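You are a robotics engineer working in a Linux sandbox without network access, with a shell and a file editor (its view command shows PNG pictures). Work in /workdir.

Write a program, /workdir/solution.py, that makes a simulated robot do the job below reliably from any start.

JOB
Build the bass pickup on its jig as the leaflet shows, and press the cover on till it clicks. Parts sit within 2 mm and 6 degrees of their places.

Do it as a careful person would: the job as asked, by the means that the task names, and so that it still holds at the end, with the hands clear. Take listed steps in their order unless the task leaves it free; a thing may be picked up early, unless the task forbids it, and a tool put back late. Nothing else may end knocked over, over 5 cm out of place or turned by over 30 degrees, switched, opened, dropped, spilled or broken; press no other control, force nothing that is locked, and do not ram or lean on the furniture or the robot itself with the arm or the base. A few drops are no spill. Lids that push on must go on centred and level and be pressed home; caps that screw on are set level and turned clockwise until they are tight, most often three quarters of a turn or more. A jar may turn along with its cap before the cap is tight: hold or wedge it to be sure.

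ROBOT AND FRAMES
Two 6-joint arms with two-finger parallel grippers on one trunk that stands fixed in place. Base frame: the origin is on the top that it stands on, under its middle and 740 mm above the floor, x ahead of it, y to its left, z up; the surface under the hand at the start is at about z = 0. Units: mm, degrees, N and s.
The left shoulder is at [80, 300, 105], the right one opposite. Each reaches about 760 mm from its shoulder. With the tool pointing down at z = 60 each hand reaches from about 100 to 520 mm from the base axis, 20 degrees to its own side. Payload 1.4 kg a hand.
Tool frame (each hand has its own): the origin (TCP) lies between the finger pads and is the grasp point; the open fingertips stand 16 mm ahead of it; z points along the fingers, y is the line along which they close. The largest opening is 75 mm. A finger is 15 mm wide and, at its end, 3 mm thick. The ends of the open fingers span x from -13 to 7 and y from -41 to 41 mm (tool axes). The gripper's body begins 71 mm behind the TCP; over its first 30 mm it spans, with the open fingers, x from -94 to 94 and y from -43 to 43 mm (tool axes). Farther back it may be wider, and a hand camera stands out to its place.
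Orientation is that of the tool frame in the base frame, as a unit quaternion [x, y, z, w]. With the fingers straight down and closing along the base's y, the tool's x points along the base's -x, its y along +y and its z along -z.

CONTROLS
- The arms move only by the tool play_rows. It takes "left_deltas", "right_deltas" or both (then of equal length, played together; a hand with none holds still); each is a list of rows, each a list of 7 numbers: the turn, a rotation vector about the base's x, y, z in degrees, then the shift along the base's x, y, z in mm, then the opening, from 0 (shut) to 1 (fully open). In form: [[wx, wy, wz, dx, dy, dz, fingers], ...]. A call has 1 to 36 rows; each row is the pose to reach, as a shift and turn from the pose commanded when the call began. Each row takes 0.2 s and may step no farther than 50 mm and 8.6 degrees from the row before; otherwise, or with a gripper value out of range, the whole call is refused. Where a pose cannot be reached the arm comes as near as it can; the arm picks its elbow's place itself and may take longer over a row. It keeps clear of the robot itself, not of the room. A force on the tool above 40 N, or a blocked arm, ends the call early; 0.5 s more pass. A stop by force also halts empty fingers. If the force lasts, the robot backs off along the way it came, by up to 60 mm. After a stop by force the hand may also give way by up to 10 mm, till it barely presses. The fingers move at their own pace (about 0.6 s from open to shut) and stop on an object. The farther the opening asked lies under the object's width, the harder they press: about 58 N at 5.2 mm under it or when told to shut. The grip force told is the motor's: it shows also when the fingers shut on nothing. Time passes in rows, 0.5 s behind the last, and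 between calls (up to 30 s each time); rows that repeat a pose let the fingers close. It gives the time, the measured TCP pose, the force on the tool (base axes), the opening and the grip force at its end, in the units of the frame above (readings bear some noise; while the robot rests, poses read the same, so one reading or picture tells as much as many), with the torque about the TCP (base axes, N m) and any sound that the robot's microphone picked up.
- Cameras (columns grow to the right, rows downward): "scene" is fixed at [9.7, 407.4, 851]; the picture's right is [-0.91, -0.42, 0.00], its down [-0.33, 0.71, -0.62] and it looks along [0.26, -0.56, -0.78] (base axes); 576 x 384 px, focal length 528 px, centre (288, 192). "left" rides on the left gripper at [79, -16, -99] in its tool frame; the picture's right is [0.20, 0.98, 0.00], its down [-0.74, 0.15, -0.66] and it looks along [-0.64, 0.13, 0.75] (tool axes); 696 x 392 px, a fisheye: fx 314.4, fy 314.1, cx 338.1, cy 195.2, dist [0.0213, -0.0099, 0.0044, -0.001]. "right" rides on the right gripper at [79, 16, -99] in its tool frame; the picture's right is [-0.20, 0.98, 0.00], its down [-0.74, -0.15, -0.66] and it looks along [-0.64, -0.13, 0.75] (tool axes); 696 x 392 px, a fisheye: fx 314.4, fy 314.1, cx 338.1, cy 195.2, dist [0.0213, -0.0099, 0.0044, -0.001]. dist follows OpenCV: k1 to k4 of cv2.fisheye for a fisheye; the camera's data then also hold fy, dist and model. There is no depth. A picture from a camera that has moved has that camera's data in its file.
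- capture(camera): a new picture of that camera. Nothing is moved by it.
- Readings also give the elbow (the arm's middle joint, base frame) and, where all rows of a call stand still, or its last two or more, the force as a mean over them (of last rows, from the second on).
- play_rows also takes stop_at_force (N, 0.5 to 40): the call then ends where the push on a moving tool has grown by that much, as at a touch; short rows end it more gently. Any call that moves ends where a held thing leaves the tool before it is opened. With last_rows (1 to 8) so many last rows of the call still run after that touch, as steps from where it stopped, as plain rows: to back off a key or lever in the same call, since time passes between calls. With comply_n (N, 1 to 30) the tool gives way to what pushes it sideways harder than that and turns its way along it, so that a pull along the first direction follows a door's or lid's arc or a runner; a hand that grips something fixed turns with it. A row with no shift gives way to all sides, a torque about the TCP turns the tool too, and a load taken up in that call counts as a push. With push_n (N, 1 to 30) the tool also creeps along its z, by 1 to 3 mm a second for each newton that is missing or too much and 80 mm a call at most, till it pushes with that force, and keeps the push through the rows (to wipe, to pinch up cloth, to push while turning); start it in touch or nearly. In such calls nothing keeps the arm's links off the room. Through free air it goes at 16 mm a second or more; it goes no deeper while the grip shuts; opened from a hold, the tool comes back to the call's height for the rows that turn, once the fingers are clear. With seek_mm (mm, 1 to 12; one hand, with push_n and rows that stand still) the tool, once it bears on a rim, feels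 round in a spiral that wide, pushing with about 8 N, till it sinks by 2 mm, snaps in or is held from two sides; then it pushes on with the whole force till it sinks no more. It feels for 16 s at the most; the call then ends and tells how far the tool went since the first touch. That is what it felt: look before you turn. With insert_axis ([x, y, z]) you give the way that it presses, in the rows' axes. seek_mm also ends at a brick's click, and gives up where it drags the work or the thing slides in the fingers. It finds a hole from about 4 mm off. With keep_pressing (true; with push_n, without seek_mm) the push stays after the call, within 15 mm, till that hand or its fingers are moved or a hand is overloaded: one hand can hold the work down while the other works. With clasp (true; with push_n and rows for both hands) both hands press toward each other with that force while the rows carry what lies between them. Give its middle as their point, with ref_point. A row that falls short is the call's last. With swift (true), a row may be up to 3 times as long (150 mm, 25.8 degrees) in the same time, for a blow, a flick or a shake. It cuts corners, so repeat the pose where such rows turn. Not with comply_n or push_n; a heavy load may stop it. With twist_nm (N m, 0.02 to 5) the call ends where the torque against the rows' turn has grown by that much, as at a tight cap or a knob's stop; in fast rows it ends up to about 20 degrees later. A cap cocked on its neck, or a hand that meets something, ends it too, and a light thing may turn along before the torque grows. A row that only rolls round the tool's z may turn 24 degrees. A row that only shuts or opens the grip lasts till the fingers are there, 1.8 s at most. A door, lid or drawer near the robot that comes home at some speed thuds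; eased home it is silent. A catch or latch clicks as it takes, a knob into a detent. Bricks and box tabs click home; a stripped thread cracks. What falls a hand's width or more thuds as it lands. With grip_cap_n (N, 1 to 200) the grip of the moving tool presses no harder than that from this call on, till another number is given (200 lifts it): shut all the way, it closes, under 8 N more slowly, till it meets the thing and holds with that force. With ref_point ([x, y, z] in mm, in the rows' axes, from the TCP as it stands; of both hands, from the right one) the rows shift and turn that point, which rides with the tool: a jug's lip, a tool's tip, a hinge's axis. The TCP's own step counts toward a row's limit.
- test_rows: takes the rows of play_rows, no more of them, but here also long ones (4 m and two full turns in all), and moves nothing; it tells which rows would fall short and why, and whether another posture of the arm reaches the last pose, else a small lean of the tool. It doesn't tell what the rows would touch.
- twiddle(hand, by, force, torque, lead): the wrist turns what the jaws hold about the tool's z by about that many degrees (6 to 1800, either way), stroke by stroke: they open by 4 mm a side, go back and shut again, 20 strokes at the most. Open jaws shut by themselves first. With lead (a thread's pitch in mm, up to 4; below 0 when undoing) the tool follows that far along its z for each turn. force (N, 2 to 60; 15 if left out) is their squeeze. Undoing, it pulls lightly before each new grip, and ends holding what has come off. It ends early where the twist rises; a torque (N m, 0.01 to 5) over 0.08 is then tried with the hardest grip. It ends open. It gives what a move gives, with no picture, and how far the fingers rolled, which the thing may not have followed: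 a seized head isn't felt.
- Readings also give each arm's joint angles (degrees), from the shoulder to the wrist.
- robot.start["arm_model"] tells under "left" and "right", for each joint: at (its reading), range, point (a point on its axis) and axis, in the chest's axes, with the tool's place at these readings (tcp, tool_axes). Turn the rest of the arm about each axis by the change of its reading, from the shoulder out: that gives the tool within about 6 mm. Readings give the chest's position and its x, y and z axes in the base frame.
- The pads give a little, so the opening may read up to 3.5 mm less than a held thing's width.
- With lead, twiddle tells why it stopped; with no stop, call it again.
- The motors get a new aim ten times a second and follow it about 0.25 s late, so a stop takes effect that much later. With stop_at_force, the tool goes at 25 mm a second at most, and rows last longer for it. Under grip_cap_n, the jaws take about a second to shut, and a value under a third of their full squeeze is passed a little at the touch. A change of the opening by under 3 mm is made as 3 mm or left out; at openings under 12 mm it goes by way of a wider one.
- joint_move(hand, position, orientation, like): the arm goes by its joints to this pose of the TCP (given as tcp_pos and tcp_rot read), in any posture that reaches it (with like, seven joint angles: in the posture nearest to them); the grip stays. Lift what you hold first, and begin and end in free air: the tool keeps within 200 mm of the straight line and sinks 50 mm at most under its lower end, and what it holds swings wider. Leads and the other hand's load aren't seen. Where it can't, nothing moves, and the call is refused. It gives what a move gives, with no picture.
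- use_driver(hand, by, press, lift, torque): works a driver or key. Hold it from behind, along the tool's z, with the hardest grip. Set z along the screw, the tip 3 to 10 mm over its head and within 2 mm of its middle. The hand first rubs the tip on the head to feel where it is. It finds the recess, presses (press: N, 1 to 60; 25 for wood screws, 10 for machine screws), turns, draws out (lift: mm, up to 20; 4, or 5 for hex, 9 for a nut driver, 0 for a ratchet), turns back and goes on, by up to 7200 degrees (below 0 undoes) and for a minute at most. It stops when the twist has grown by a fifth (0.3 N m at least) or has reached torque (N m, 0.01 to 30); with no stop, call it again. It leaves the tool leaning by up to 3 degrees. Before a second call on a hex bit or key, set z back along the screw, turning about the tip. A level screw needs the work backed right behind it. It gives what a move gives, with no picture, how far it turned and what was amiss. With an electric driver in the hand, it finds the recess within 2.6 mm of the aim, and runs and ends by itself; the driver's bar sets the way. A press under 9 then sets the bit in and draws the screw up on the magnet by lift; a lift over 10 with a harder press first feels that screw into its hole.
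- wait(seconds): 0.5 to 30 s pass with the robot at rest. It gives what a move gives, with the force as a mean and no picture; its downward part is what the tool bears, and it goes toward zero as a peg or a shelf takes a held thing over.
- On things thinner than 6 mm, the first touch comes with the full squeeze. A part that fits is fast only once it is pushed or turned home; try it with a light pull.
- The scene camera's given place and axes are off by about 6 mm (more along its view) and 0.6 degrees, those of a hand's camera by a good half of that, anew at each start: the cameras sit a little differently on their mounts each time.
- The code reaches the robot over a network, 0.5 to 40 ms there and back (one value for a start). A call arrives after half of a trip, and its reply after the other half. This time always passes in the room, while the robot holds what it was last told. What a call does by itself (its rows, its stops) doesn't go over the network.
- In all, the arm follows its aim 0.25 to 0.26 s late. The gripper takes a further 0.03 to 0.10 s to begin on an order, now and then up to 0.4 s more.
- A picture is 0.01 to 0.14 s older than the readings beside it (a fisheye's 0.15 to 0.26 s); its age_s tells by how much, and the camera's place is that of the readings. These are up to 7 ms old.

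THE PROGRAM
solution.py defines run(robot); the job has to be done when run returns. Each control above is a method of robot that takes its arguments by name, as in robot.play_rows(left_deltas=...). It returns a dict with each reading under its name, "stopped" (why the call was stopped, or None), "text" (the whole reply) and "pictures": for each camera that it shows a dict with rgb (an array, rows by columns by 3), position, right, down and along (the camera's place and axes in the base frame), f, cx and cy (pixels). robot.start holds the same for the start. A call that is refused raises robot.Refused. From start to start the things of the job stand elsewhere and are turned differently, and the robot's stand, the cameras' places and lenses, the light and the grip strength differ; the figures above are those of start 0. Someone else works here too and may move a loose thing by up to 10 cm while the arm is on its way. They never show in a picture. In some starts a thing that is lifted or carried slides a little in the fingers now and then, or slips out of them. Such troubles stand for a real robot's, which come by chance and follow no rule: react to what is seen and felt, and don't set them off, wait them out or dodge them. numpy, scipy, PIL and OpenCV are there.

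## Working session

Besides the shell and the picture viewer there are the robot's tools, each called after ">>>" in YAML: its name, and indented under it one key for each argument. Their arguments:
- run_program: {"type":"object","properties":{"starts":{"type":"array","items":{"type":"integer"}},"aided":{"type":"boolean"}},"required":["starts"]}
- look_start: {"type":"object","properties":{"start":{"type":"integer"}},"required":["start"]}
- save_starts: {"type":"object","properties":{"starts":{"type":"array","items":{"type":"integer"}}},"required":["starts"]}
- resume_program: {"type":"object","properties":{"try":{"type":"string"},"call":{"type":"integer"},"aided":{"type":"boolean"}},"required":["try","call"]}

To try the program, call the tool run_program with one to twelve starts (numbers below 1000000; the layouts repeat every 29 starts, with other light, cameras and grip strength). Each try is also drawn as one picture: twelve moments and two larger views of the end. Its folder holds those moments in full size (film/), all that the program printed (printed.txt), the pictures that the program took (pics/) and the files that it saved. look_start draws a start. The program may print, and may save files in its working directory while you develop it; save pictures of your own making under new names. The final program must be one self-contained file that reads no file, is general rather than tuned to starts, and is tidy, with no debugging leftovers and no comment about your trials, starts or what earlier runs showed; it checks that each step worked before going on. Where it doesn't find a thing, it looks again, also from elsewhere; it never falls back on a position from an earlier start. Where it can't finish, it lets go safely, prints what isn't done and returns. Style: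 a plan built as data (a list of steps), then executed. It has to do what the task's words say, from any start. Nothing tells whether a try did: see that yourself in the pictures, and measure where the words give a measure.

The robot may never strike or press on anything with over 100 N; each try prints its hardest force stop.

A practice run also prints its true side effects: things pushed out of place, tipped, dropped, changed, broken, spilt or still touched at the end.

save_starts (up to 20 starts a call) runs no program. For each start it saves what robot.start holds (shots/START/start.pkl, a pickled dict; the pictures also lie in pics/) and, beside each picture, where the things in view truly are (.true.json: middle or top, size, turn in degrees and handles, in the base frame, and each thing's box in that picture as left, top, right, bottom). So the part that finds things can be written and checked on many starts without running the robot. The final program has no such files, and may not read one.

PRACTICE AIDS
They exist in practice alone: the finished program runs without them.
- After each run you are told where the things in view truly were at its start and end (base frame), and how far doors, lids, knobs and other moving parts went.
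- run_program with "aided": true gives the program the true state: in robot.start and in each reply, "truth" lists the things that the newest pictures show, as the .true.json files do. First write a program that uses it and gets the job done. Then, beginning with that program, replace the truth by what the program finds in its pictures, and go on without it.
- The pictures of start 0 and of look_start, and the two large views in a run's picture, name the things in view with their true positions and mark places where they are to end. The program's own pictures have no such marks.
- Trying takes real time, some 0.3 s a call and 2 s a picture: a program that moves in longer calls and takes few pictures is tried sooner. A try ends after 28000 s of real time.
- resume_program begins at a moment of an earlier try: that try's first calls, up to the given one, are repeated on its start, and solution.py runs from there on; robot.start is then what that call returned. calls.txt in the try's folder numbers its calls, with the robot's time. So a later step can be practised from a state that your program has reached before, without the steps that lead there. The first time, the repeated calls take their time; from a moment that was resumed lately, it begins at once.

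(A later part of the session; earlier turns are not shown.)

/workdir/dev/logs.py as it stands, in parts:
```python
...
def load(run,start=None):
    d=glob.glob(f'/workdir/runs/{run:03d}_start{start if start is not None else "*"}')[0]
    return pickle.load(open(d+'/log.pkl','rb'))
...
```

```bash
cd /workdir; cat dev/ba.py dev/fing.py tmp/c.py tmp/t.py dev/mont.py dev/crop.py; ls runs/006_start3 runs/006_start3/pics | head -30; cat shots/3/pics/*scene.true.json | head -60
```

```text
import sys,itertools
from logs import *; from models import *
np.set_printoptions(precision=2,suppress=True,linewidth=170)
from scipy.spatial.transform import Rotation as Rot
OBJ=[('jig',328,50,0,90),('plate',215,24,0,99),('coil',164,-171,0,55),('coil',382,-147,0,113),('cover',459,111,0,70),('bar',358,235,15,-90),
 ('rack',283,-135,0,90),('stand',310,235,0,0)]+[('pole',x,y,0,0) for x,y in [(428,-49),(469,-196),(230,141),(360,155),(514,-95),(401,22),(107,-17),(440,-109)]]
def views(run,start):
    out=[]
    for c,p,l,cmd in pics(load(run,start)):
        if c=='scene': continue
        v=View(p); prepare(v); v.hand=c; v.q=np.array(l[c+'_joint angles'])[[0,1,3,4,5,6]]
        v.tool=pose(Rot.from_quat(l[c+'_tcp_rot']).as_matrix(),l[c+'_tcp_pos']); v.width=l[c+'_grip_width']; v.cmd=cmd[c]
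        v.block=moved(hand_solids(v.width),inv(v.given)@v.tool); out.append(v)
    return out
def init(v,members):
    C=inv(v.T); tcp=apply(inv(v.given),v.tool[:3,3])
    for sigma,ra,na,rt,nt in ((5,.14,13,0,1),(3,.02,3,8,5),(2,.012,3,3,3),(2,.006,3,2,3)):
        seen=Seen(v,C,members,v.block)
        A=[rot(a) for a in itertools.product(np.linspace(-ra,ra,na),repeat=3)]
        Cs=np.array([pose(R,tcp-R@tcp+t)@C for R in A for t in itertools.product(np.linspace(-rt,rt,nt),repeat=3)])
        sc=scores(v,seen,Cs,sigma,300); C=Cs[np.argmax(sc)]
    return refine(v,C,members,v.block,(5,4,3,2,2),np.zeros((6,6)))

def bundle(V,obj,dim,reaches,fixed=(),fit_dims=True,keep=.55):
    keys=[(n,k) for n in dim for k in dim[n] if (n,k) not in fixed and fit_dims]
    no=len(obj); nx=len(keys)+4*no+2+1
    ref=[list(o) for o in OBJ]
    for reach in reaches:
        shapes={n:make(n,dim[n]) for n in dim}
        pert={}
        for n,k in keys:
            d=dict(dim[n]); d[k]+=.01; pert[n,k]=make(n,d)
        members=[(shapes[o[0]],flat(*o[1:])) for o in obj]
        HH=np.zeros((nx,nx)); bb=np.zeros(nx); store=[]; tot=[]
        for v in V:
            f=refine(v,inv(v.T),members,v.block,(reach,reach),np.eye(6)*1e-6)
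            if f is None: continue
            v.T=inv(f['C']); v.fit=f
            if f['share']<keep: continue
            C=f['C']; seen=f['seen']; uv,n=seen.image(v,C); off,st=measure(v,uv,n,seen.kind,reach)
            w=seen.w*st**2/(st**2+9)/(1+(off/(reach*.3))**2)/.6**2
            Jc=jacobian(v,C,seen.P,n); g=Jc[:,3:]; J=np.zeros((len(uv),nx)); eye=v.T[:3,3]
            for i,o in enumerate(obj):
                m=seen.member==i
                if not m.any(): continue
                T=members[i][1]; c=len(keys)+4*i
                J[m,c:c+3]=g[m]; J[m,c+3]=np.cross(seen.P[m]-T[:3,3],g[m])[:,2]*np.pi/180
                e=apply(inv(T),eye); P0=shapes[o[0]].outline(e)[0][seen.index[m]]
                for j,(nn,k) in enumerate(keys):
                    if nn==o[0]: J[m,j]=np.sum(((pert[nn,k].outline(e)[0][seen.index[m]]-P0)@T[:3,:3].T)*g[m],1)/.01
            J[:,-1]=np.where(seen.kind==LIGHT,1,np.where(seen.kind==DARK,-1,0))*0
            A=np.linalg.inv(Jc.T@(Jc*w[:,None])+1e-6*np.eye(6)); B=Jc.T@(J*w[:,None]); bc=Jc.T@(w*off)
            HH+=J.T@(J*w[:,None])-B.T@A@B; bb+=J.T@(w*off)-B.T@A@bc; store.append((v,A,B,bc)); tot.append(np.median(np.abs(off)))
        pw=np.full(nx,.05); pb=np.zeros(nx)
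        for i,o in enumerate(obj):
            c=len(keys)+4*i
            pw[c+2]=1e6 if o[0]!='bar' else .1
            if o[0]=='pole': pw[c+3]=1e6
            if o[0] not in('jig','rack','stand'):
                pw[c:c+2]=300; pb[c:c+2]=300*(np.array(ref[i][1:3])-o[1:3])
        x=np.linalg.solve(HH+np.diag(pw),bb+pb)
        for j,(n,k) in enumerate(keys): dim[n][k]+=x[j]
        for i,o in enumerate(obj):
            for k in range(4): o[1+k]+=x[len(keys)+4*i+k]
        for v,A,B,bc in store: v.T=inv(inv(v.T)@step_of(A@(bc-B@x)))
        print(reach,len(store),np.mean(tot).round(3),np.abs(x).max().round(2))
def show(obj,dim):
    for n in dim: print(n,' '.join(f'{k}={v:.2f}' for k,v in dim[n].items()))
    for o in obj: print(o[0],np.array(o[1:]),end='; ')
    print()
if __name__=='__main__':
    V=views(6,3); DIM['jig'].update(lx=160,ly=80,sx=71,px=126); DIM['rack'].update(lx=150,ly=64,a=17,b=51,y=18,sx=68); DIM['stand'].update(lx=116,sx=20,bx=-35)
    obj=[list(o) for o in OBJ]
    members=[(make(n,DIM[n]),flat(x,y,z,a)) for n,x,y,z,a in OBJ]
    for v in V:
        f=init(v,members)
        if f: v.T=inv(f['C'])
    bundle(V,obj,DIM,(8,8,6,6,5,4,4,3,3,2,2,2),keep=.4); show(obj,DIM)
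    pickle.dump((obj,DIM,[v.T for v in V]),open('/workdir/tmp/ba3.pkl','wb'))
    print([round(v.fit['share'],2) for v in V])
    ims=[draw(V[i],[V[i].fit],scale=1.4) for i in (8,12,20,29,45,69)]
    cv2.imwrite('/workdir/tmp/a.png',np.vstack([np.hstack(ims[i:i+2]) for i in (0,2,4)])[...,::-1])
from ba import *
from scipy.optimize import least_squares
Vs={(s,h):[v for v in views(6,s) if v.hand==h][:16] for s in (3,32,61) for h in ('left','right')}
for L in Vs.values():
    for v in L: v.feat[...,:3]=255*(v.rgb/255)**2.0*4; v.M=inv(v.tool)@v.given
par=dict(ax=7,dx=7,du=0,bx=-4,cx=-24,cu=0,eu=2.2,ex=7,fx=6,fu=8,fz=-8.5,gx=6,gu=25,gz=-48,gz2=-52,bz=16)
names=[k for k in par if k not in('ax',)]
def lines(p,w,eye):
    P=[];A=[];O=[];ok=[]
    for s in (1,-1):
        Av=[p['ax'],0,16];D=[p['dx'],p['du'],-45];B=[p['bx'],0,p['bz']];C=[p['cx'],p['cu'],-45];E=[p['ex'],p['eu'],16];F=[p['fx'],p['fu'],p['fz']];G=[p['gx'],p['gu'],p['gz'] if s>0 else p['gz2']]
        u=s*eye[1]-w/2
        for a,b,o,n,vis in ((Av,D,(0,-1,0),12,u>3),(B,C,(0,-1,0),12,u<-5),(Av,B,(0,-1,1),4,u<-15),(E,F,(0,1,0),7,1),(F,G,(0,1,0),10,1),(Av,E,(0,0,1),1,1)):
            a=np.array(a)*[1,s,1]+[0,s*w/2,0];b=np.array(b)*[1,s,1]+[0,s*w/2,0]
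            for t in (np.linspace(.12,.88,n) if n>1 else [.5]):
                P.append(a+t*(b-a));A.append(unit(b-a));O.append(np.array(o)*[1,s,1]);ok.append(bool(vis) and (w>8 or o[1]>0))
    return np.array(P),np.array(A),np.array(O,float),np.array(ok)
def img(v,C,P,A,O):
    uv=v.pixels(apply(C,P));t=unit(v.pixels(apply(C,P+.2*A))-uv);n=np.c_[-t[:,1],t[:,0]];o=v.pixels(apply(C,P+.2*O))-uv
    return uv,n*np.where(np.sum(n*o,1)<0,-1,1)[:,None]
X={}
class S: pass
for k,L in Vs.items():
    v=L[0]; P,A,O,ok=lines(par,v.width,v.M[:3,3]); best=None
    se=S(); se.P=P[ok];se.kind=np.full(ok.sum(),DARK);se.w=np.ones(ok.sum());se.image=lambda view,C:img(view,C,P[ok],A[ok],O[ok])
    ts=np.array(list(itertools.product(np.arange(-10,10.1,1),repeat=3)))
    sc=scores(v,se,np.array([inv(v.M)@pose(p=t) for t in ts]),2); X[k]=np.r_[0,0,0,ts[sc.argmax()]]
print(X)
for reach in (6,6,5,4,3,2,2,1.5,1.5):
    nx=len(names)+36; H=np.zeros((nx,nx));b=np.zeros(nx);rs=[]
    for i,(k,L) in enumerate(Vs.items()):
        for j,v in enumerate(L):
            C=inv(L[0].M)@step_of(X[k]); eye=inv(C)[:3,3]; P,A,O,ok=lines(par,v.width,eye); uv,n=img(v,C,P,A,O)
            off,st=measure(v,uv,n,np.full(len(P),DARK),reach); w=ok*st**2/(st**2+9)/(1+(off/(.3*reach))**2)*(1 if 0<j<5 else .2)
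            Jc=jacobian(v,C,P,n); J=np.zeros((len(P),nx)); J[:,len(names)+6*i:len(names)+6*i+6]=Jc
            for m,nm in enumerate(names):
                q=dict(par);q[nm]+=.01;J[:,m]=np.sum((lines(q,v.width,eye)[0]-P)*Jc[:,3:],1)/.01
            H+=J.T@(J*w[:,None]);b+=J.T@(w*off);rs+=list(np.abs(off[ok]))
            v.fit=dict(C=C,seen=S(),good=((np.abs(off)<.7)&(st>2))[ok]); v.fit['seen'].P=P[ok]
    pw=np.r_[np.full(len(names),.02),np.tile([1/.008**2]*3+[1/25]*3,6)]; pb=np.r_[np.zeros(len(names)),-np.concatenate(list(X.values()))]*pw
    x=np.linalg.solve(H+np.diag(pw),b+pb)
    for m,nm in enumerate(names): par[nm]+=x[m]
    for i,k in enumerate(Vs): X[k]=X[k]+x[len(names)+6*i:len(names)+6*i+6]
print(np.median(rs),{k:round(float(v),2) for k,v in par.items()})
for k in X: print(k,np.degrees(X[k][:3]),X[k][3:])
ims=[draw(Vs[k][j],[Vs[k][j].fit],scale=2,box=(110,110,470,282)) for k,j in (((32,'left'),0),((32,'left'),3),((3,'right'),1),((3,'right'),2))]
cv2.imwrite('/workdir/tmp/a.png',np.vstack([np.hstack(ims[i:i+2]) for i in (0,2)])[...,::-1])
import sys; sys.path.insert(0,'dev')
from geo import *; from kin import Kin; import pickle
np.set_printoptions(precision=2,suppress=True,linewidth=190)
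from scipy.optimize import least_squares
cams=pickle.load(open('tmp/cams.pkl','rb'))
for s in (3,32,61):
  for h in ('right','left'):
    k=Kin(pickle.load(open('shots/3/start.pkl','rb')),h)
    rec=[r for r in cams[s] if r['hand']==h]
    M=inv(rec[0]['tool'])@rec[0]['given']
    E=[];Js=[];G=[];S=[];prev=None
    for r in rec:
        true=r['T']@inv(M); t=r['tool']
        e=np.r_[np.degrees(rotvec(true[:3,:3]@t[:3,:3].T)),true[:3,3]-t[:3,3]]; E.append(e)
        p,R,P,A=k.fk(r['q'],True)
        J=np.vstack([A.T,np.cross(A,p-P).T*np.pi/180]); Js.append(J)
        # gravity torque: masses at the elbow, wrist, hand
        pts=[(P[2],.9,2),(P[3],.7,3),(P[4],.4,4),(p-R[:,2]*100,.8,6)]
        g=np.array([sum(np.cross(x-P[j],[0,0,-9.81*m])@A[j]/1000 for x,m,n in pts if j<n) for j in range(6)]); G.append(g)
        d=np.zeros(6) if prev is None else r['q']-prev; S.append(np.where(np.abs(d)>.5,np.sign(d),0)); prev=r['q']
    E=np.array(E); print(s,h,'mean',E.mean(0),'sd',E.std(0))
    def fit(blocks,name):
        rows=[]
        for r,J,g,sg in zip(rec,Js,G,S):
            R=r['tool'][:3,:3]; Z=np.zeros((3,3)); p=r['tool'][:3,3]-k.pt[0]
            sk=np.array([[0,p[2],-p[1]],[-p[2],0,p[0]],[p[1],-p[0],0]])*np.pi/180
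            B=dict(off=J,mount=np.block([[R,Z],[Z,R]]),grav=(J*g)[:,1:5],back=J*sg,base=np.block([[np.eye(3),Z],[sk,np.eye(3)]]),scale=J*(r['q']-[0,20,100,60,90,0])/57)
            rows.append(np.hstack([B[b] for b in blocks]))
        A=np.vstack(rows); W=np.tile([4,4,4,1,1,1],len(rec)); b=E.ravel()
        x=np.linalg.solve((A*W[:,None]).T@(A*W[:,None])+.01*np.eye(A.shape[1]),(A*W[:,None]).T@(b*W)); res=(b-A@x).reshape(-1,6)
        print('   ',name,res.std(0),x)
    fit(['off','mount'],'om  '); fit(['off','mount','grav'],'omg '); fit(['off','mount','grav','back'],'omgb');fit(['off','mount','grav','back','base'],'+bas');fit(['off','mount','grav','back','scale'],'+sca')
import json,glob
def truth(s):
    out={}
    for c in ['scene','left','right']:
        for t in json.load(open(f'shots/{s}/pics/000_{c}.true.json'))['things']:
            out[(t['name'],tuple(t['centre']))]=t
    return list(out.values())
if __name__=='__main__':
  names=set()
  for s in range(0,32):
    T=truth(s)
    print('---',s)
    for n in ['brass base plate','alnico bar','wound coil','pickup cover']:
        print('  ',n,' | '.join(f"{[int(x) for x in t['centre']]} y{t['yaw']:.0f} t{t['tilt']} {t['foot_top_z']}" for t in T if t['name']==n))
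    print('   poles',' '.join(f"{[int(x) for x in t['centre']]}"+(f"t{t['tilt']}" if t['tilt'] else '') for t in T if t['name']=='pole piece'))
    names|={t['name'] for t in T}
  print(names)
import cv2,sys,glob,numpy as np
# mont.py out run cols scale idx...
out,run,cols,sc=sys.argv[1],sys.argv[2],int(sys.argv[3]),float(sys.argv[4])
d=glob.glob(f'/workdir/runs/{int(run):03d}_*')[0]
fs=sorted(glob.glob(d+'/pics/*.png'))
sel=[f for a in sys.argv[5:] for f in fs if f.split('/')[-1].startswith('%03d_'%int(a))]
ims=[]
for f in sel:
    im=cv2.imread(f); im=cv2.resize(im,(696,392)) if im.shape[1]!=696 else im[::-1,::-1].copy()
    im=cv2.resize(im,None,fx=sc,fy=sc,interpolation=cv2.INTER_CUBIC)
    cv2.putText(im,f.split('/')[-1],(5,15),0,.5,(0,255,255),1); ims.append(im)
while len(ims)%cols: ims.append(ims[0]*0)
cv2.imwrite(f'/workdir/tmp/{out}.png',np.vstack([np.hstack(ims[i:i+cols]) for i in range(0,len(ims),cols)]))
import cv2,sys,glob,numpy as np
# crop.py out cols scale run:idx:x0,y0,w,h ...   (coords in the picture turned by 180 deg)
out,cols,sc=sys.argv[1],int(sys.argv[2]),float(sys.argv[3])
ims=[]
for a in sys.argv[4:]:
    run,idx,b=a.split(':'); x,y,w,h=map(int,b.split(','))
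    d=glob.glob(f'/workdir/runs/{int(run):03d}_*')[0]
    f=glob.glob(d+'/pics/%03d_*.png'%int(idx))[0]
    im=cv2.imread(f)
    if im.shape[1]==696: im=im[::-1,::-1]
    im=cv2.resize(im[y:y+h,x:x+w],None,fx=sc,fy=sc,interpolation=cv2.INTER_CUBIC)
    cv2.putText(im,a,(5,15),0,.5,(0,255,255),1); ims.append(im)
H=max(i.shape[0] for i in ims);W=max(i.shape[1] for i in ims)
ims=[np.pad(i,((0,H-i.shape[0]),(0,W-i.shape[1]),(0,0))) for i in ims]
while len(ims)%cols: ims.append(ims[0]*0)
cv2.imwrite(f'/workdir/tmp/{out}.png',np.vstack([np.hstack(ims[i:i+cols]) for i in range(0,len(ims),cols)]))
runs/006_start3:
calls.txt
film
film.png
log.pkl
pics
printed.txt
solution.py

runs/006_start3/pics:
000_left.json
000_left.png
000_right.json
000_right.png
000_scene.json
000_scene.png
003_right.json
003_right.png
005_right.json
005_right.png
008_right.json
008_right.png
010_right.json
010_right.png
012_right.json
012_right.png
015_right.json
015_right.png
017_right.json
017_right.png
{"time_s": 0.0, "things": [{"name": "brass base plate", "centre": [215.0, 24.0, 9.0], "size": [128.0, 55.0, 18.0], "yaw": 99.0, "tilt": 0, "foot_top_z": [0.0, 18.0], "box": [291, 228, 349, 281]}, {"name": "alnico bar", "centre": [358.0, 235.0, 18.0], "size": [70.0, 19.0, 6.0], "yaw": -90.0, "tilt": 0, "foot_top_z": [15.0, 21.0]}, {"name": "wound coil", "centre": [164.0, -171.0, 6.0], "size": [95.0, 19.0, 12.0], "yaw": 55.0, "tilt": 0, "foot_top_z": [0.0, 12.0], "box": [392, 208, 443, 222]}, {"name": "wound coil", "centre": [382.0, -147.0, 6.0], "size": [95.0, 19.0, 12.0], "yaw": 113.0, "tilt": 0, "foot_top_z": [0.0, 12.0], "box": [318, 136, 344, 171]}, {"name": "pole piece", "centre": [428.0, -49.0, 11.0], "size": [10.0, 10.0, 22.0], "yaw": -61.0, "tilt": 0, "foot_top_z": [0.0, 22.0], "box": [278, 156, 282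, 166]}, {"name": "pole piece", "centre": [469.0, -196.0, 11.0], "size": [10.0, 10.0, 22.0], "yaw": -49.0, "tilt": 0, "foot_top_z": [0.0, 22.0], "box": [319, 113, 324, 123]}, {"name": "pole piece", "centre": [230.0, 141.0, 11.0], "size": [10.0, 10.0, 22.0], "yaw": 121.0, "tilt": 0, "foot_top_z": [0.0, 22.0], "box": [260, 276, 266, 287]}, {"name": "pole piece", "centre": [360.0, 155.0, 11.0], "size": [10.0, 10.0, 22.0], "yaw": 42.0, "tilt": 0, "foot_top_z": [0.0, 22.0], "box": [211, 230, 217, 241]}, {"name": "pole piece", "centre": [514.0, -95.0, 11.0], "size": [10.0, 10.0, 22.0], "yaw": 54.0, "tilt": 0, "foot_top_z": [0.0, 22.0], "box": [270, 122, 275, 132]}, {"name": "pole piece", "centre": [401.0, 22.0, 11.0], "size": [10.0, 10.0, 22.0], "yaw": -26.0, "tilt": 0, "foot_top_z": [0.0, 22.0], "box": [257, 181, 262, 191]}, {"name": "pole piece", "centre": [107.0, -17.0, 11.0], "size": [10.0, 10.0, 22.0], "yaw": 74.0, "tilt": 0, "foot_top_z": [0.0, 22.0], "box": [377, 275, 384, 286]}, {"name": "pole piece", "centre": [440.0, -109.0, 11.0], "size": [10.0, 10.0, 22.0], "yaw": -63.0, "tilt": 0, "foot_top_z": [0.0, 22.0], "box": [297, 139, 301, 149]}, {"name": "pickup cover", "centre": [459.0, 111.0, 11.0], "size": [102.0, 55.0, 22.0], "yaw": 70.0, "tilt": 0, "foot_top_z": [0.0, 22.0], "box": [181, 171, 234, 208]}, {"name": "knurled post nut", "centre": [398.0, -285.0, 5.0], "size": [18.0, 18.0, 9.0], "yaw": 90.0, "tilt": 0, "foot_top_z": [0.0, 9.0], "box": [369, 116, 378, 125]}, {"name": "knurled post nut", "centre": [458.0, -285.0, 5.0], "size": [18.0, 18.0, 9.0], "yaw": 90.0, "tilt": 0, "foot_top_z": [0.0, 9.0], "box": [351, 101, 359, 110]}, {"name": "bridge bar", "centre": [438.0, -345.0, 5.0], "size": [28.0, 126.0, 10.0], "yaw": -90.0, "tilt": 0, "foot_top_z": [0.0, 10.0],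 "box": [358, 82, 404, 117]}]}
```

View /workdir/start0/pics/000_scene.png

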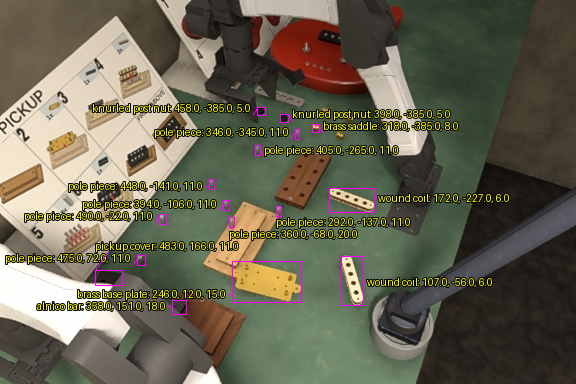

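```bash
cd /workdir; ls runs/006_start3/pics/*.png | wc -l; ls runs/006_start3/pics/*.png | xargs -n1 basename | tr '\n' ' '; python3 - <<'E'
import cv2,glob,numpy as np
fs=sorted(glob.glob('/workdir/runs/006_start3/pics/*.png'))
sel=[fs[i] for i in (11,15,23,32,48,70)]
ims=[cv2.resize(cv2.imread(f)[::-1,::-1],None,fx=1.3,fy=1.3,interpolation=cv2.INTER_CUBIC) for f in sel]
cv2.imwrite('/workdir/tmp/a.png',np.vstack([np.hstack(ims[i:i+2]) for i in (0,2,4)]))
print(sel)
E
```

```text
74
000_left.png 000_right.png 000_scene.png 003_right.png 005_right.png 008_right.png 010_right.png 012_right.png 015_right.png 017_right.png 019_right.png 022_right.png 024_right.png 026_right.png 029_right.png 031_right.png 034_right.png 036_right.png 038_right.png 041_right.png 043_right.png 046_right.png 048_right.png 051_right.png 053_right.png 055_right.png 058_right.png 060_right.png 063_right.png 065_right.png 068_right.png 070_right.png 073_right.png 075_right.png 077_right.png 080_right.png 082_right.png 084_right.png 087_right.png 089_right.png 094_left.png 096_left.png 099_left.png 101_left.png 103_left.png 106_left.png 108_left.png 110_left.png 113_left.png 115_left.png 118_left.png 120_left.png 122_left.png 125_left.png 127_left.png 129_left.png 131_left.png 134_left.png 136_left.png 138_left.png 141_left.png 143_left.png 145_left.png 147_left.png 150_left.png 152_left.png 154_left.png 156_left.png 159_left.png 161_left.png 163_left.png 166_left.png 168_left.png 170_scene.png ['/workdir/runs/006_start3/pics/022_right.png', '/workdir/runs/006_start3/pics/031_right.png', '/workdir/runs/006_start3/pics/051_right.png', '/workdir/runs/006_start3/pics/073_right.png', '/workdir/runs/006_start3/pics/113_left.png', '/workdir/runs/006_start3/pics/163_left.png']
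```

View /workdir/tmp/a.png

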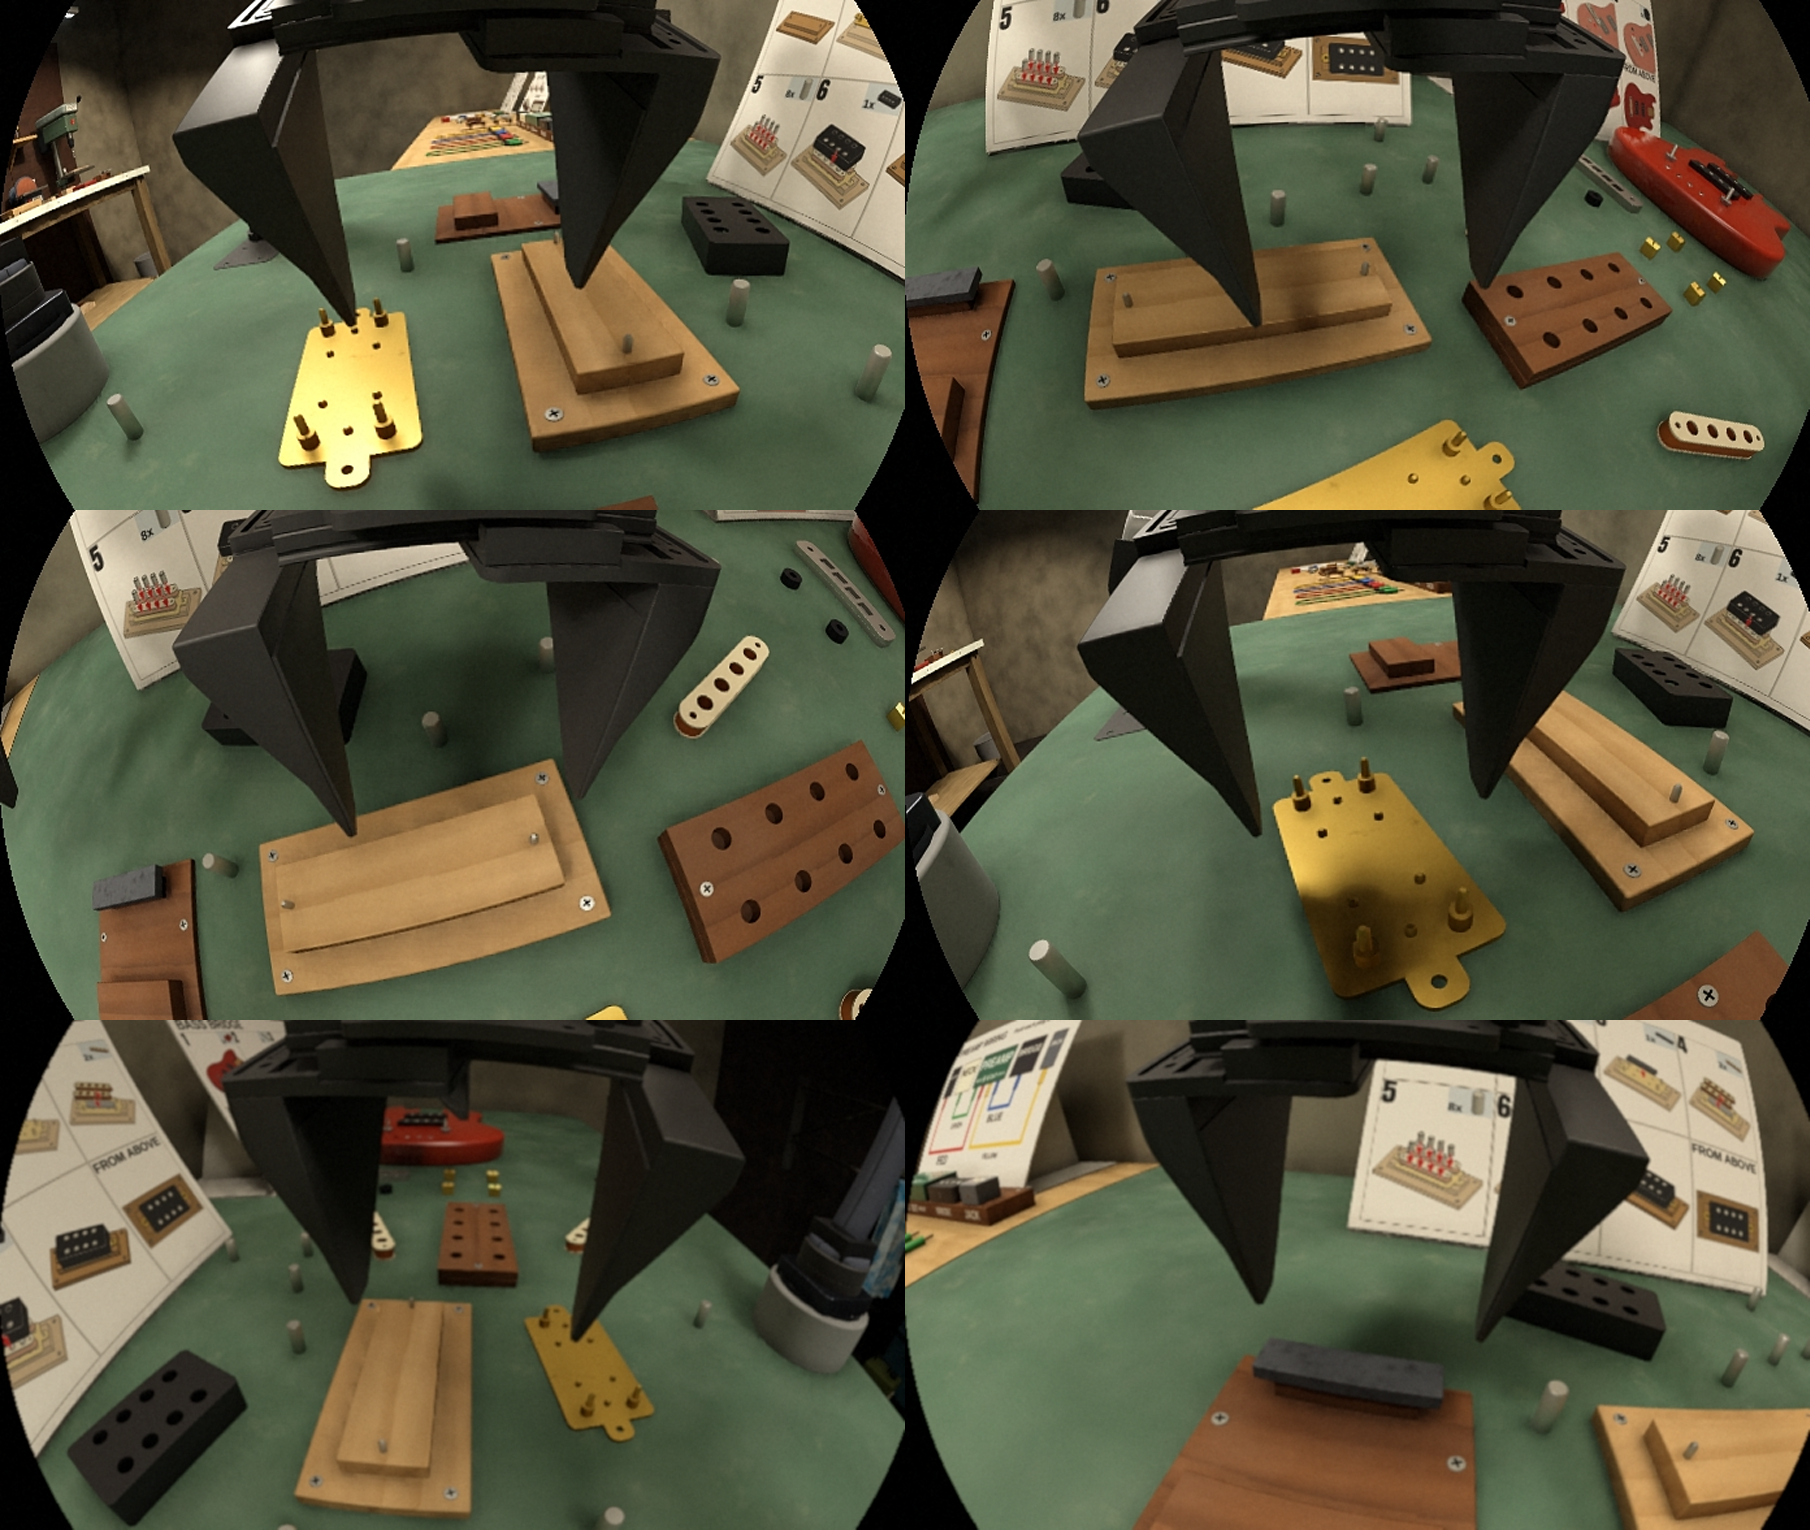

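```bash
cd /workdir; cat runs/007_start3/printed.txt | cut -c1-150 | head -60; python3 - <<'E'
import pickle,numpy as np
d=pickle.load(open('shots/3/start.pkl','rb'))
for h in ('left','right'):
    for k,v in d['arm_model'][h].items(): print(h,k,v)
p=d['pictures']['left']; print({k:v for k,v in p.items() if k!='rgb'})
print(d.keys())
import cv2,glob
fs=sorted(glob.glob('/workdir/runs/007_start3/pics/*.png'))[-2:]
print(fs)
a=cv2.resize(cv2.imread(fs[0])[::-1,::-1],None,fx=1.5,fy=1.5); b=cv2.resize(cv2.imread(fs[1]),(882,588))
cv2.imwrite('tmp/a.png',np.hstack([a,b]))
E
```

```text
Q start [-0.08 -0.28  0.21 -0.06 -0.11  0.24] [-0.5  0.6  0.7]
Q ramp1 [-0.28 -0.26 -0.19 -0.25 -0.33 -0.21] [ 2.   -1.07  1.61]
Q ramp-1 [ 0.17  0.69 -0.18  0.53  0.18  0.34] [-1.8  0.9 -2.9]
Q ramp1 [-0.14 -0.39 -0.07 -0.57 -0.2  -0.06] [ 2.1  -2.07  1.71]
Q ramp-1 [0.13 0.35 0.33 0.14 0.42 0.46] [-1.6  2.  -3. ]
Q small [ 0.02  0.21  0.3  -0.05  0.12  0.18] [-0.86  1.14 -2.32]
Q small [-0.01  0.24  0.12 -0.02  0.14  0.16] [-0.22  0.78 -1.75]
Q small [-0.04  0.12  0.04 -0.07  0.06  0.12] [ 0.22  0.31 -0.88]
Q small [-0.05  0.08  0.14 -0.13  0.09  0.12] [ 0.16  0.55 -1.01]
Q small [-0.07 -0.02  0.16 -0.28  0.    0.1 ] [ 0.5  -0.02 -0.65]
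Q small [-0.16 -0.06  0.11 -0.32 -0.08  0.01] [ 1.04 -0.09 -0.29]
Q small [-0.27 -0.22  0.18 -0.36 -0.17 -0.11] [1.38 0.33 0.26]
Q small [-0.1  -0.23 -0.07 -0.21 -0.03  0.07] [ 1.21 -0.64  1.41]
Q small [-0.17 -0.42  0.12 -0.45 -0.11 -0.01] [ 1.55 -0.62  1.55]
Q small [-0.15  0.03 -0.17  0.08 -0.02  0.03] [0.88 0.3  0.49]
Q small [-0.24 -0.03 -0.25 -0.02 -0.09 -0.07] [ 1.72 -0.08  1.02]
Q small [-0.34 -0.08  0.07 -0.08 -0.31 -0.16] [ 0.85  0.83 -0.05]
Q small [-0.26 -0.22  0.17 -0.27 -0.29 -0.08] [0.78 0.24 0.27]
Q small [-0.21 -0.14  0.03 -0.2  -0.05  0.06] [1.22 0.25 0.49]
Q small [-0.15 -0.31  0.06 -0.41 -0.12 -0.04] [ 1.45 -0.84  1.11]
Q small [-0.21 -0.36 -0.02 -0.28 -0.11 -0.02] [ 1.68 -0.43  1.82]
Q dither8 [-0.12 -0.09  0.21 -0.19 -0.01 -0.28] [ 0.62  0.65 -0.4 ]
Q dither14 [-0.2   0.06 -0.05 -0.12 -0.22 -0.11] [ 0.93 -0.04 -0.35]
Q dither24 [-0.15 -0.01  0.23 -0.22  0.04 -0.13] [ 0.7   0.89 -0.92]
Q dither8 [-0.18  0.11 -0.09  0.05 -0.07 -0.12] [ 0.8   0.58 -0.29]
Q dither14 [-0.11 -0.09  0.22 -0.25  0.11 -0.12] [ 0.81  0.65 -0.39]
Q dither24 [-0.12  0.08 -0.11 -0.   -0.11 -0.11] [ 0.65 -0.04 -0.13]
Q dither8 [-0.1   0.18 -0.23  0.15 -0.14 -0.11] [ 0.46 -0.03 -0.15]
Q dither14 [-0.14  0.05 -0.12 -0.03 -0.03 -0.13] [1.06 0.06 0.18]
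Q dither24 [-0.14  0.12 -0.05  0.04 -0.03  0.  ] [ 0.48  0.58 -0.51]
Q slowdither [-0.18  0.1   0.01  0.01  0.02 -0.09] [ 0.73  0.98 -0.56]
Q slowdither [-0.1   0.04  0.15 -0.02  0.02 -0.04] [ 0.07  0.96 -0.8 ]
Q slowdither [-0.17  0.03 -0.12 -0.03 -0.05 -0.23] [1.25 0.18 0.24]
Q slowdither [-0.17  0.05 -0.17  0.04  0.06  0.1 ] [1.17 0.4  0.42]
Q wait [-0.11 -0.03 -0.05 -0.11  0.18  0.17] [1.17 0.3  0.42]
Z 20 [273.4 101.7  21.4] [-1.94, 1.35, 0.21] None
Z 18 [275.  100.4  20.3] [-0.99, 0.91, 0.86] None
Z 17 [275.4 100.3  19.6] [-0.09, -0.26, 1.04] None
Z 16 [275.7 100.1  18.9] [0.18, -0.3, 1.02] None
Z 15 [275.3 100.2  17.2] [-0.64, -0.15, 1.23] None
Z 14 [275.3 100.2  17.1] [-0.67, -0.14, 2.97] None
Z 12 [275.2 100.   17.1] [0.11, -0.23, 3.95] None
Z 10 [275.3 100.1  17. ] [0.29, -0.81, 5.79] None
Z 8 [275.2 100.   16.9] [0.47, -1.02, 6.68] None
Z 6 [275.4 100.2  16.9] [0.59, -1.87, 8.23] None
Z 4 [275.4 100.2  16.8] [1.1, -2.09, 9.92] None
Z 10 [275.5 100.3  17. ] [0.29, -1.02, 3.83] None
Z 16 [275.3 100.2  17.2] [-0.63, 0.38, -0.19] None
Z 20 [274.8 100.4  17.8] [-1.12, 0.75, -1.52] None
time: 115.4
left_tcp_pos: [276.2, 99.3, 17.1]
left_tcp_rot: [0.5, 0.866, -0.001, 0.005]
left_ft_force: [1.0, -1.1, 1.8]
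left_torque: [0.02, 0.02, -0.01]
left_grip_width: 0.0
left_gripper_force: 44.9
left_joint angles: [45.1, 18.3, 0.0, 108.3, 52.9, 90.0, -14.9]
left_elbow: [132.0, 227.1, 355.9]
right_tcp_pos: [398.4, -296.1, 117 stopped in row 10 (left hand): the force on the tool changed by as much as was asked; the commanded pose now lies o
[275.6 100.3  17.6] [-1.25, 1.04, 0.11]
left at [0.37, 25.6, 0.0, 76.42, 80.06, 89.68, 0.42]
left range [[-148.0, 173.0], [-88.0, 118.0], [0.0, 0.0], [2.0, 175.0], [-88.0, 88.0], [2.0, 178.0], [-118.0, 118.0]]
left point [[60.0, 300.0, -40.9], [80.0, 299.8, 0.0], [80.0, 299.8, 0.0], [194.1, 299.1, 238.1], [446.2, 297.5, 245.8], [483.0, 297.2, 170.4], [442.2, 297.3, 136.6]]
left axis [[0.0, 0.0, -1.0], [0.0065, 1.0, 0.0], [0.0, 0.0, 0.0], [0.0065, 1.0, 0.0], [0.0065, 1.0, 0.0], [0.9993, -0.0065, -0.0362], [0.0363, 0.0053, 0.9993]]
left slides [False, False, False, False, False, False, False]
left tcp [393.5, 296.6, 7.3]
left tool_axes [[-0.9993, -0.0009, 0.0363], [-0.0011, 1.0, -0.0053], [-0.0363, -0.0053, -0.9993]]
right at [0.42, 26.48, 0.0, 73.77, 81.43, 89.62, 0.36]
right range [[-148.0, 173.0], [-88.0, 118.0], [0.0, 0.0], [2.0, 175.0], [-88.0, 88.0], [2.0, 178.0], [-118.0, 118.0]]
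right point [[60.0, -300.0, -40.9], [80.0, -299.8, 0.0], [80.0, -299.8, 0.0], [197.7, -299.0, 236.3], [449.5, -297.1, 251.8], [486.8, -296.9, 176.6], [446.3, -296.9, 142.5]]
right axis [[0.0, 0.0, 1.0], [-0.0073, 1.0, 0.0], [0.0, 0.0, 0.0], [-0.0073, 1.0, 0.0], [-0.0073, 1.0, 0.0], [-0.9995, -0.0073, 0.0294], [-0.0294, 0.0065, -0.9995]]
right slides [False, False, False, False, False, False, False]
right tcp [398.4, -296.1, 12.9]
right tool_axes [[-0.9996, -0.001, 0.0294], [-0.0008, 1.0, 0.0065], [-0.0294, 0.0065, -0.9995]]
{'position': array([318.5, 280.6, 215. ]), 'right': array([-0.2037,  0.979 ,  0.0011]), 'down': array([0.7621, 0.158 , 0.6279]), 'along': array([ 0.6146,  0.1288, -0.7783]), 'f': 314.4, 'cx': 338.1, 'cy': 195.2, 'fy': 314.1, 'dist': array([ 0.0213, -0.0099,  0.0044, -0.001 ]), 'model': 'fisheye', 'age_s': 0.175}
dict_keys(['stopped', 'text', 'time', 'left_tcp_pos', 'left_tcp_rot', 'left_ft_force', 'left_torque', 'left_grip_width', 'left_gripper_force', 'left_joint angles', 'left_elbow', 'right_tcp_pos', 'right_tcp_rot', 'right_ft_force', 'right_torque', 'right_grip_width', 'right_gripper_force', 'right_joint angles', 'right_elbow', 'chest position', 'chest axes', 'pictures', 'arm_model'])
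['/workdir/runs/007_start3/pics/097_right.png', '/workdir/runs/007_start3/pics/098_scene.png']
```

View /workdir/tmp/a.png

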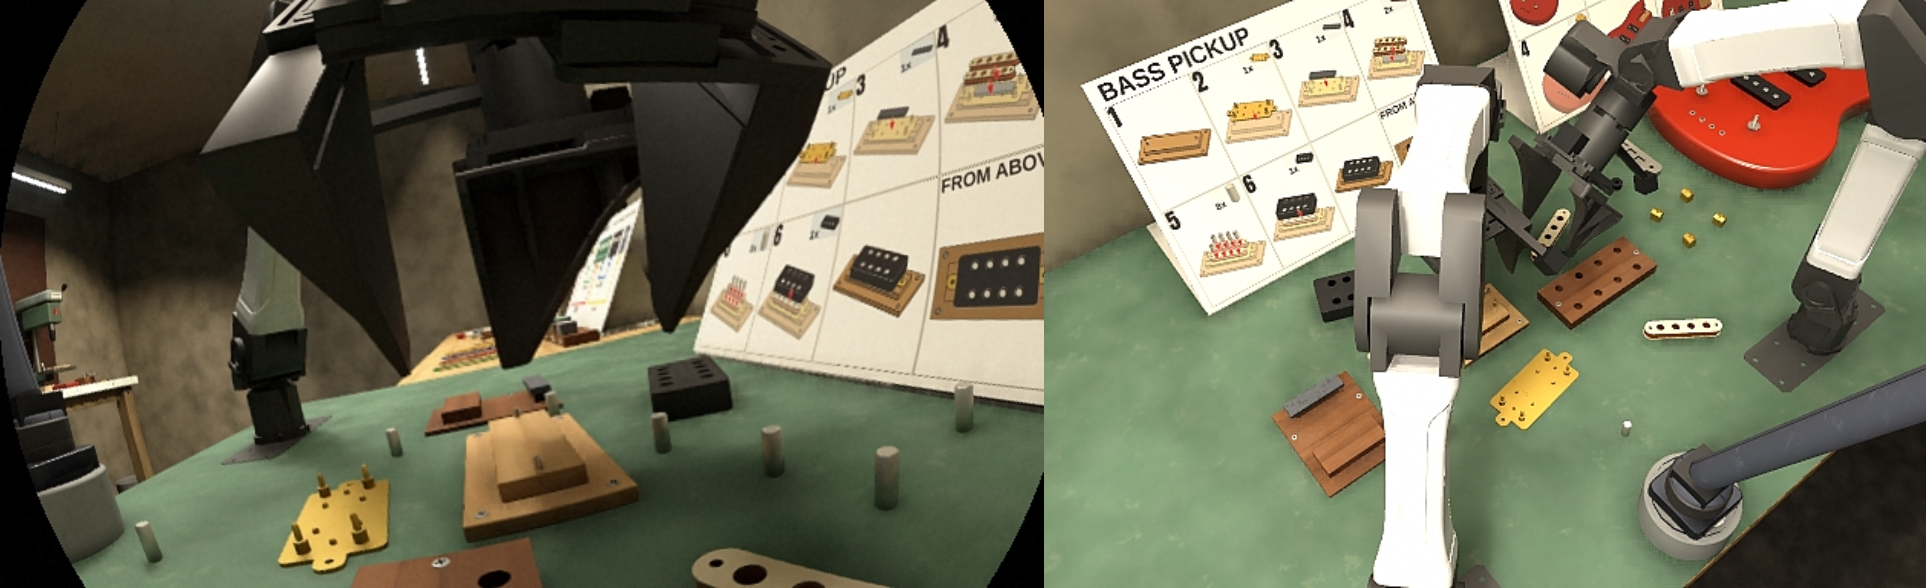

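```bash
cd /workdir; cat > tmp/col.py <<'E'
import json,cv2,numpy as np,pickle
np.set_printoptions(precision=2,suppress=True,linewidth=170)
ims=[];mats=[]
for s in range(40):
    for c in ('left','right'):
        im=cv2.imread(f'shots/{s}/pics/000_{c}.png')[...,::-1].astype(np.float32)
        lin=(im/255)**2.2
        b=cv2.blur(lin,(5,5))+1e-3
        m=(b[...,1]>1.25*b[...,0])&(b[...,1]>1.1*b[...,2])&(b[...,1]>.02)
        mat=np.median(lin[m],0); mats.append([*mat,m.mean()])
        ims.append(im[::-1,::-1])
mats=np.array(mats); print('G',np.percentile(mats[:,1],[0,10,50,90,100]),'R/G',np.percentile(mats[:,0]/mats[:,1],[0,10,50,90,100]),'B/G',np.percentile(mats[:,2]/mats[:,1],[0,10,50,90,100]),np.percentile(mats[:,3],[0,10,50]))
sel=ims[1:80:4]
sel=[cv2.resize(i,None,fx=.62,fy=.62,interpolation=cv2.INTER_AREA) for i in sel]
cv2.imwrite('tmp/a.png',np.vstack([np.hstack(sel[i:i+4]) for i in range(0,20,4)])[...,::-1])
E
python3 tmp/col.py
```

```text
G [0.08 0.12 0.16 0.23 0.29] R/G [0.57 0.59 0.65 0.7  0.74] B/G [0.47 0.52 0.59 0.65 0.71] [0.17 0.21 0.43][ WARN:0@1.516] global loadsave.cpp:1063 imwrite_ Unsupported depth image for selected encoder is fallbacked to CV_8U.
```

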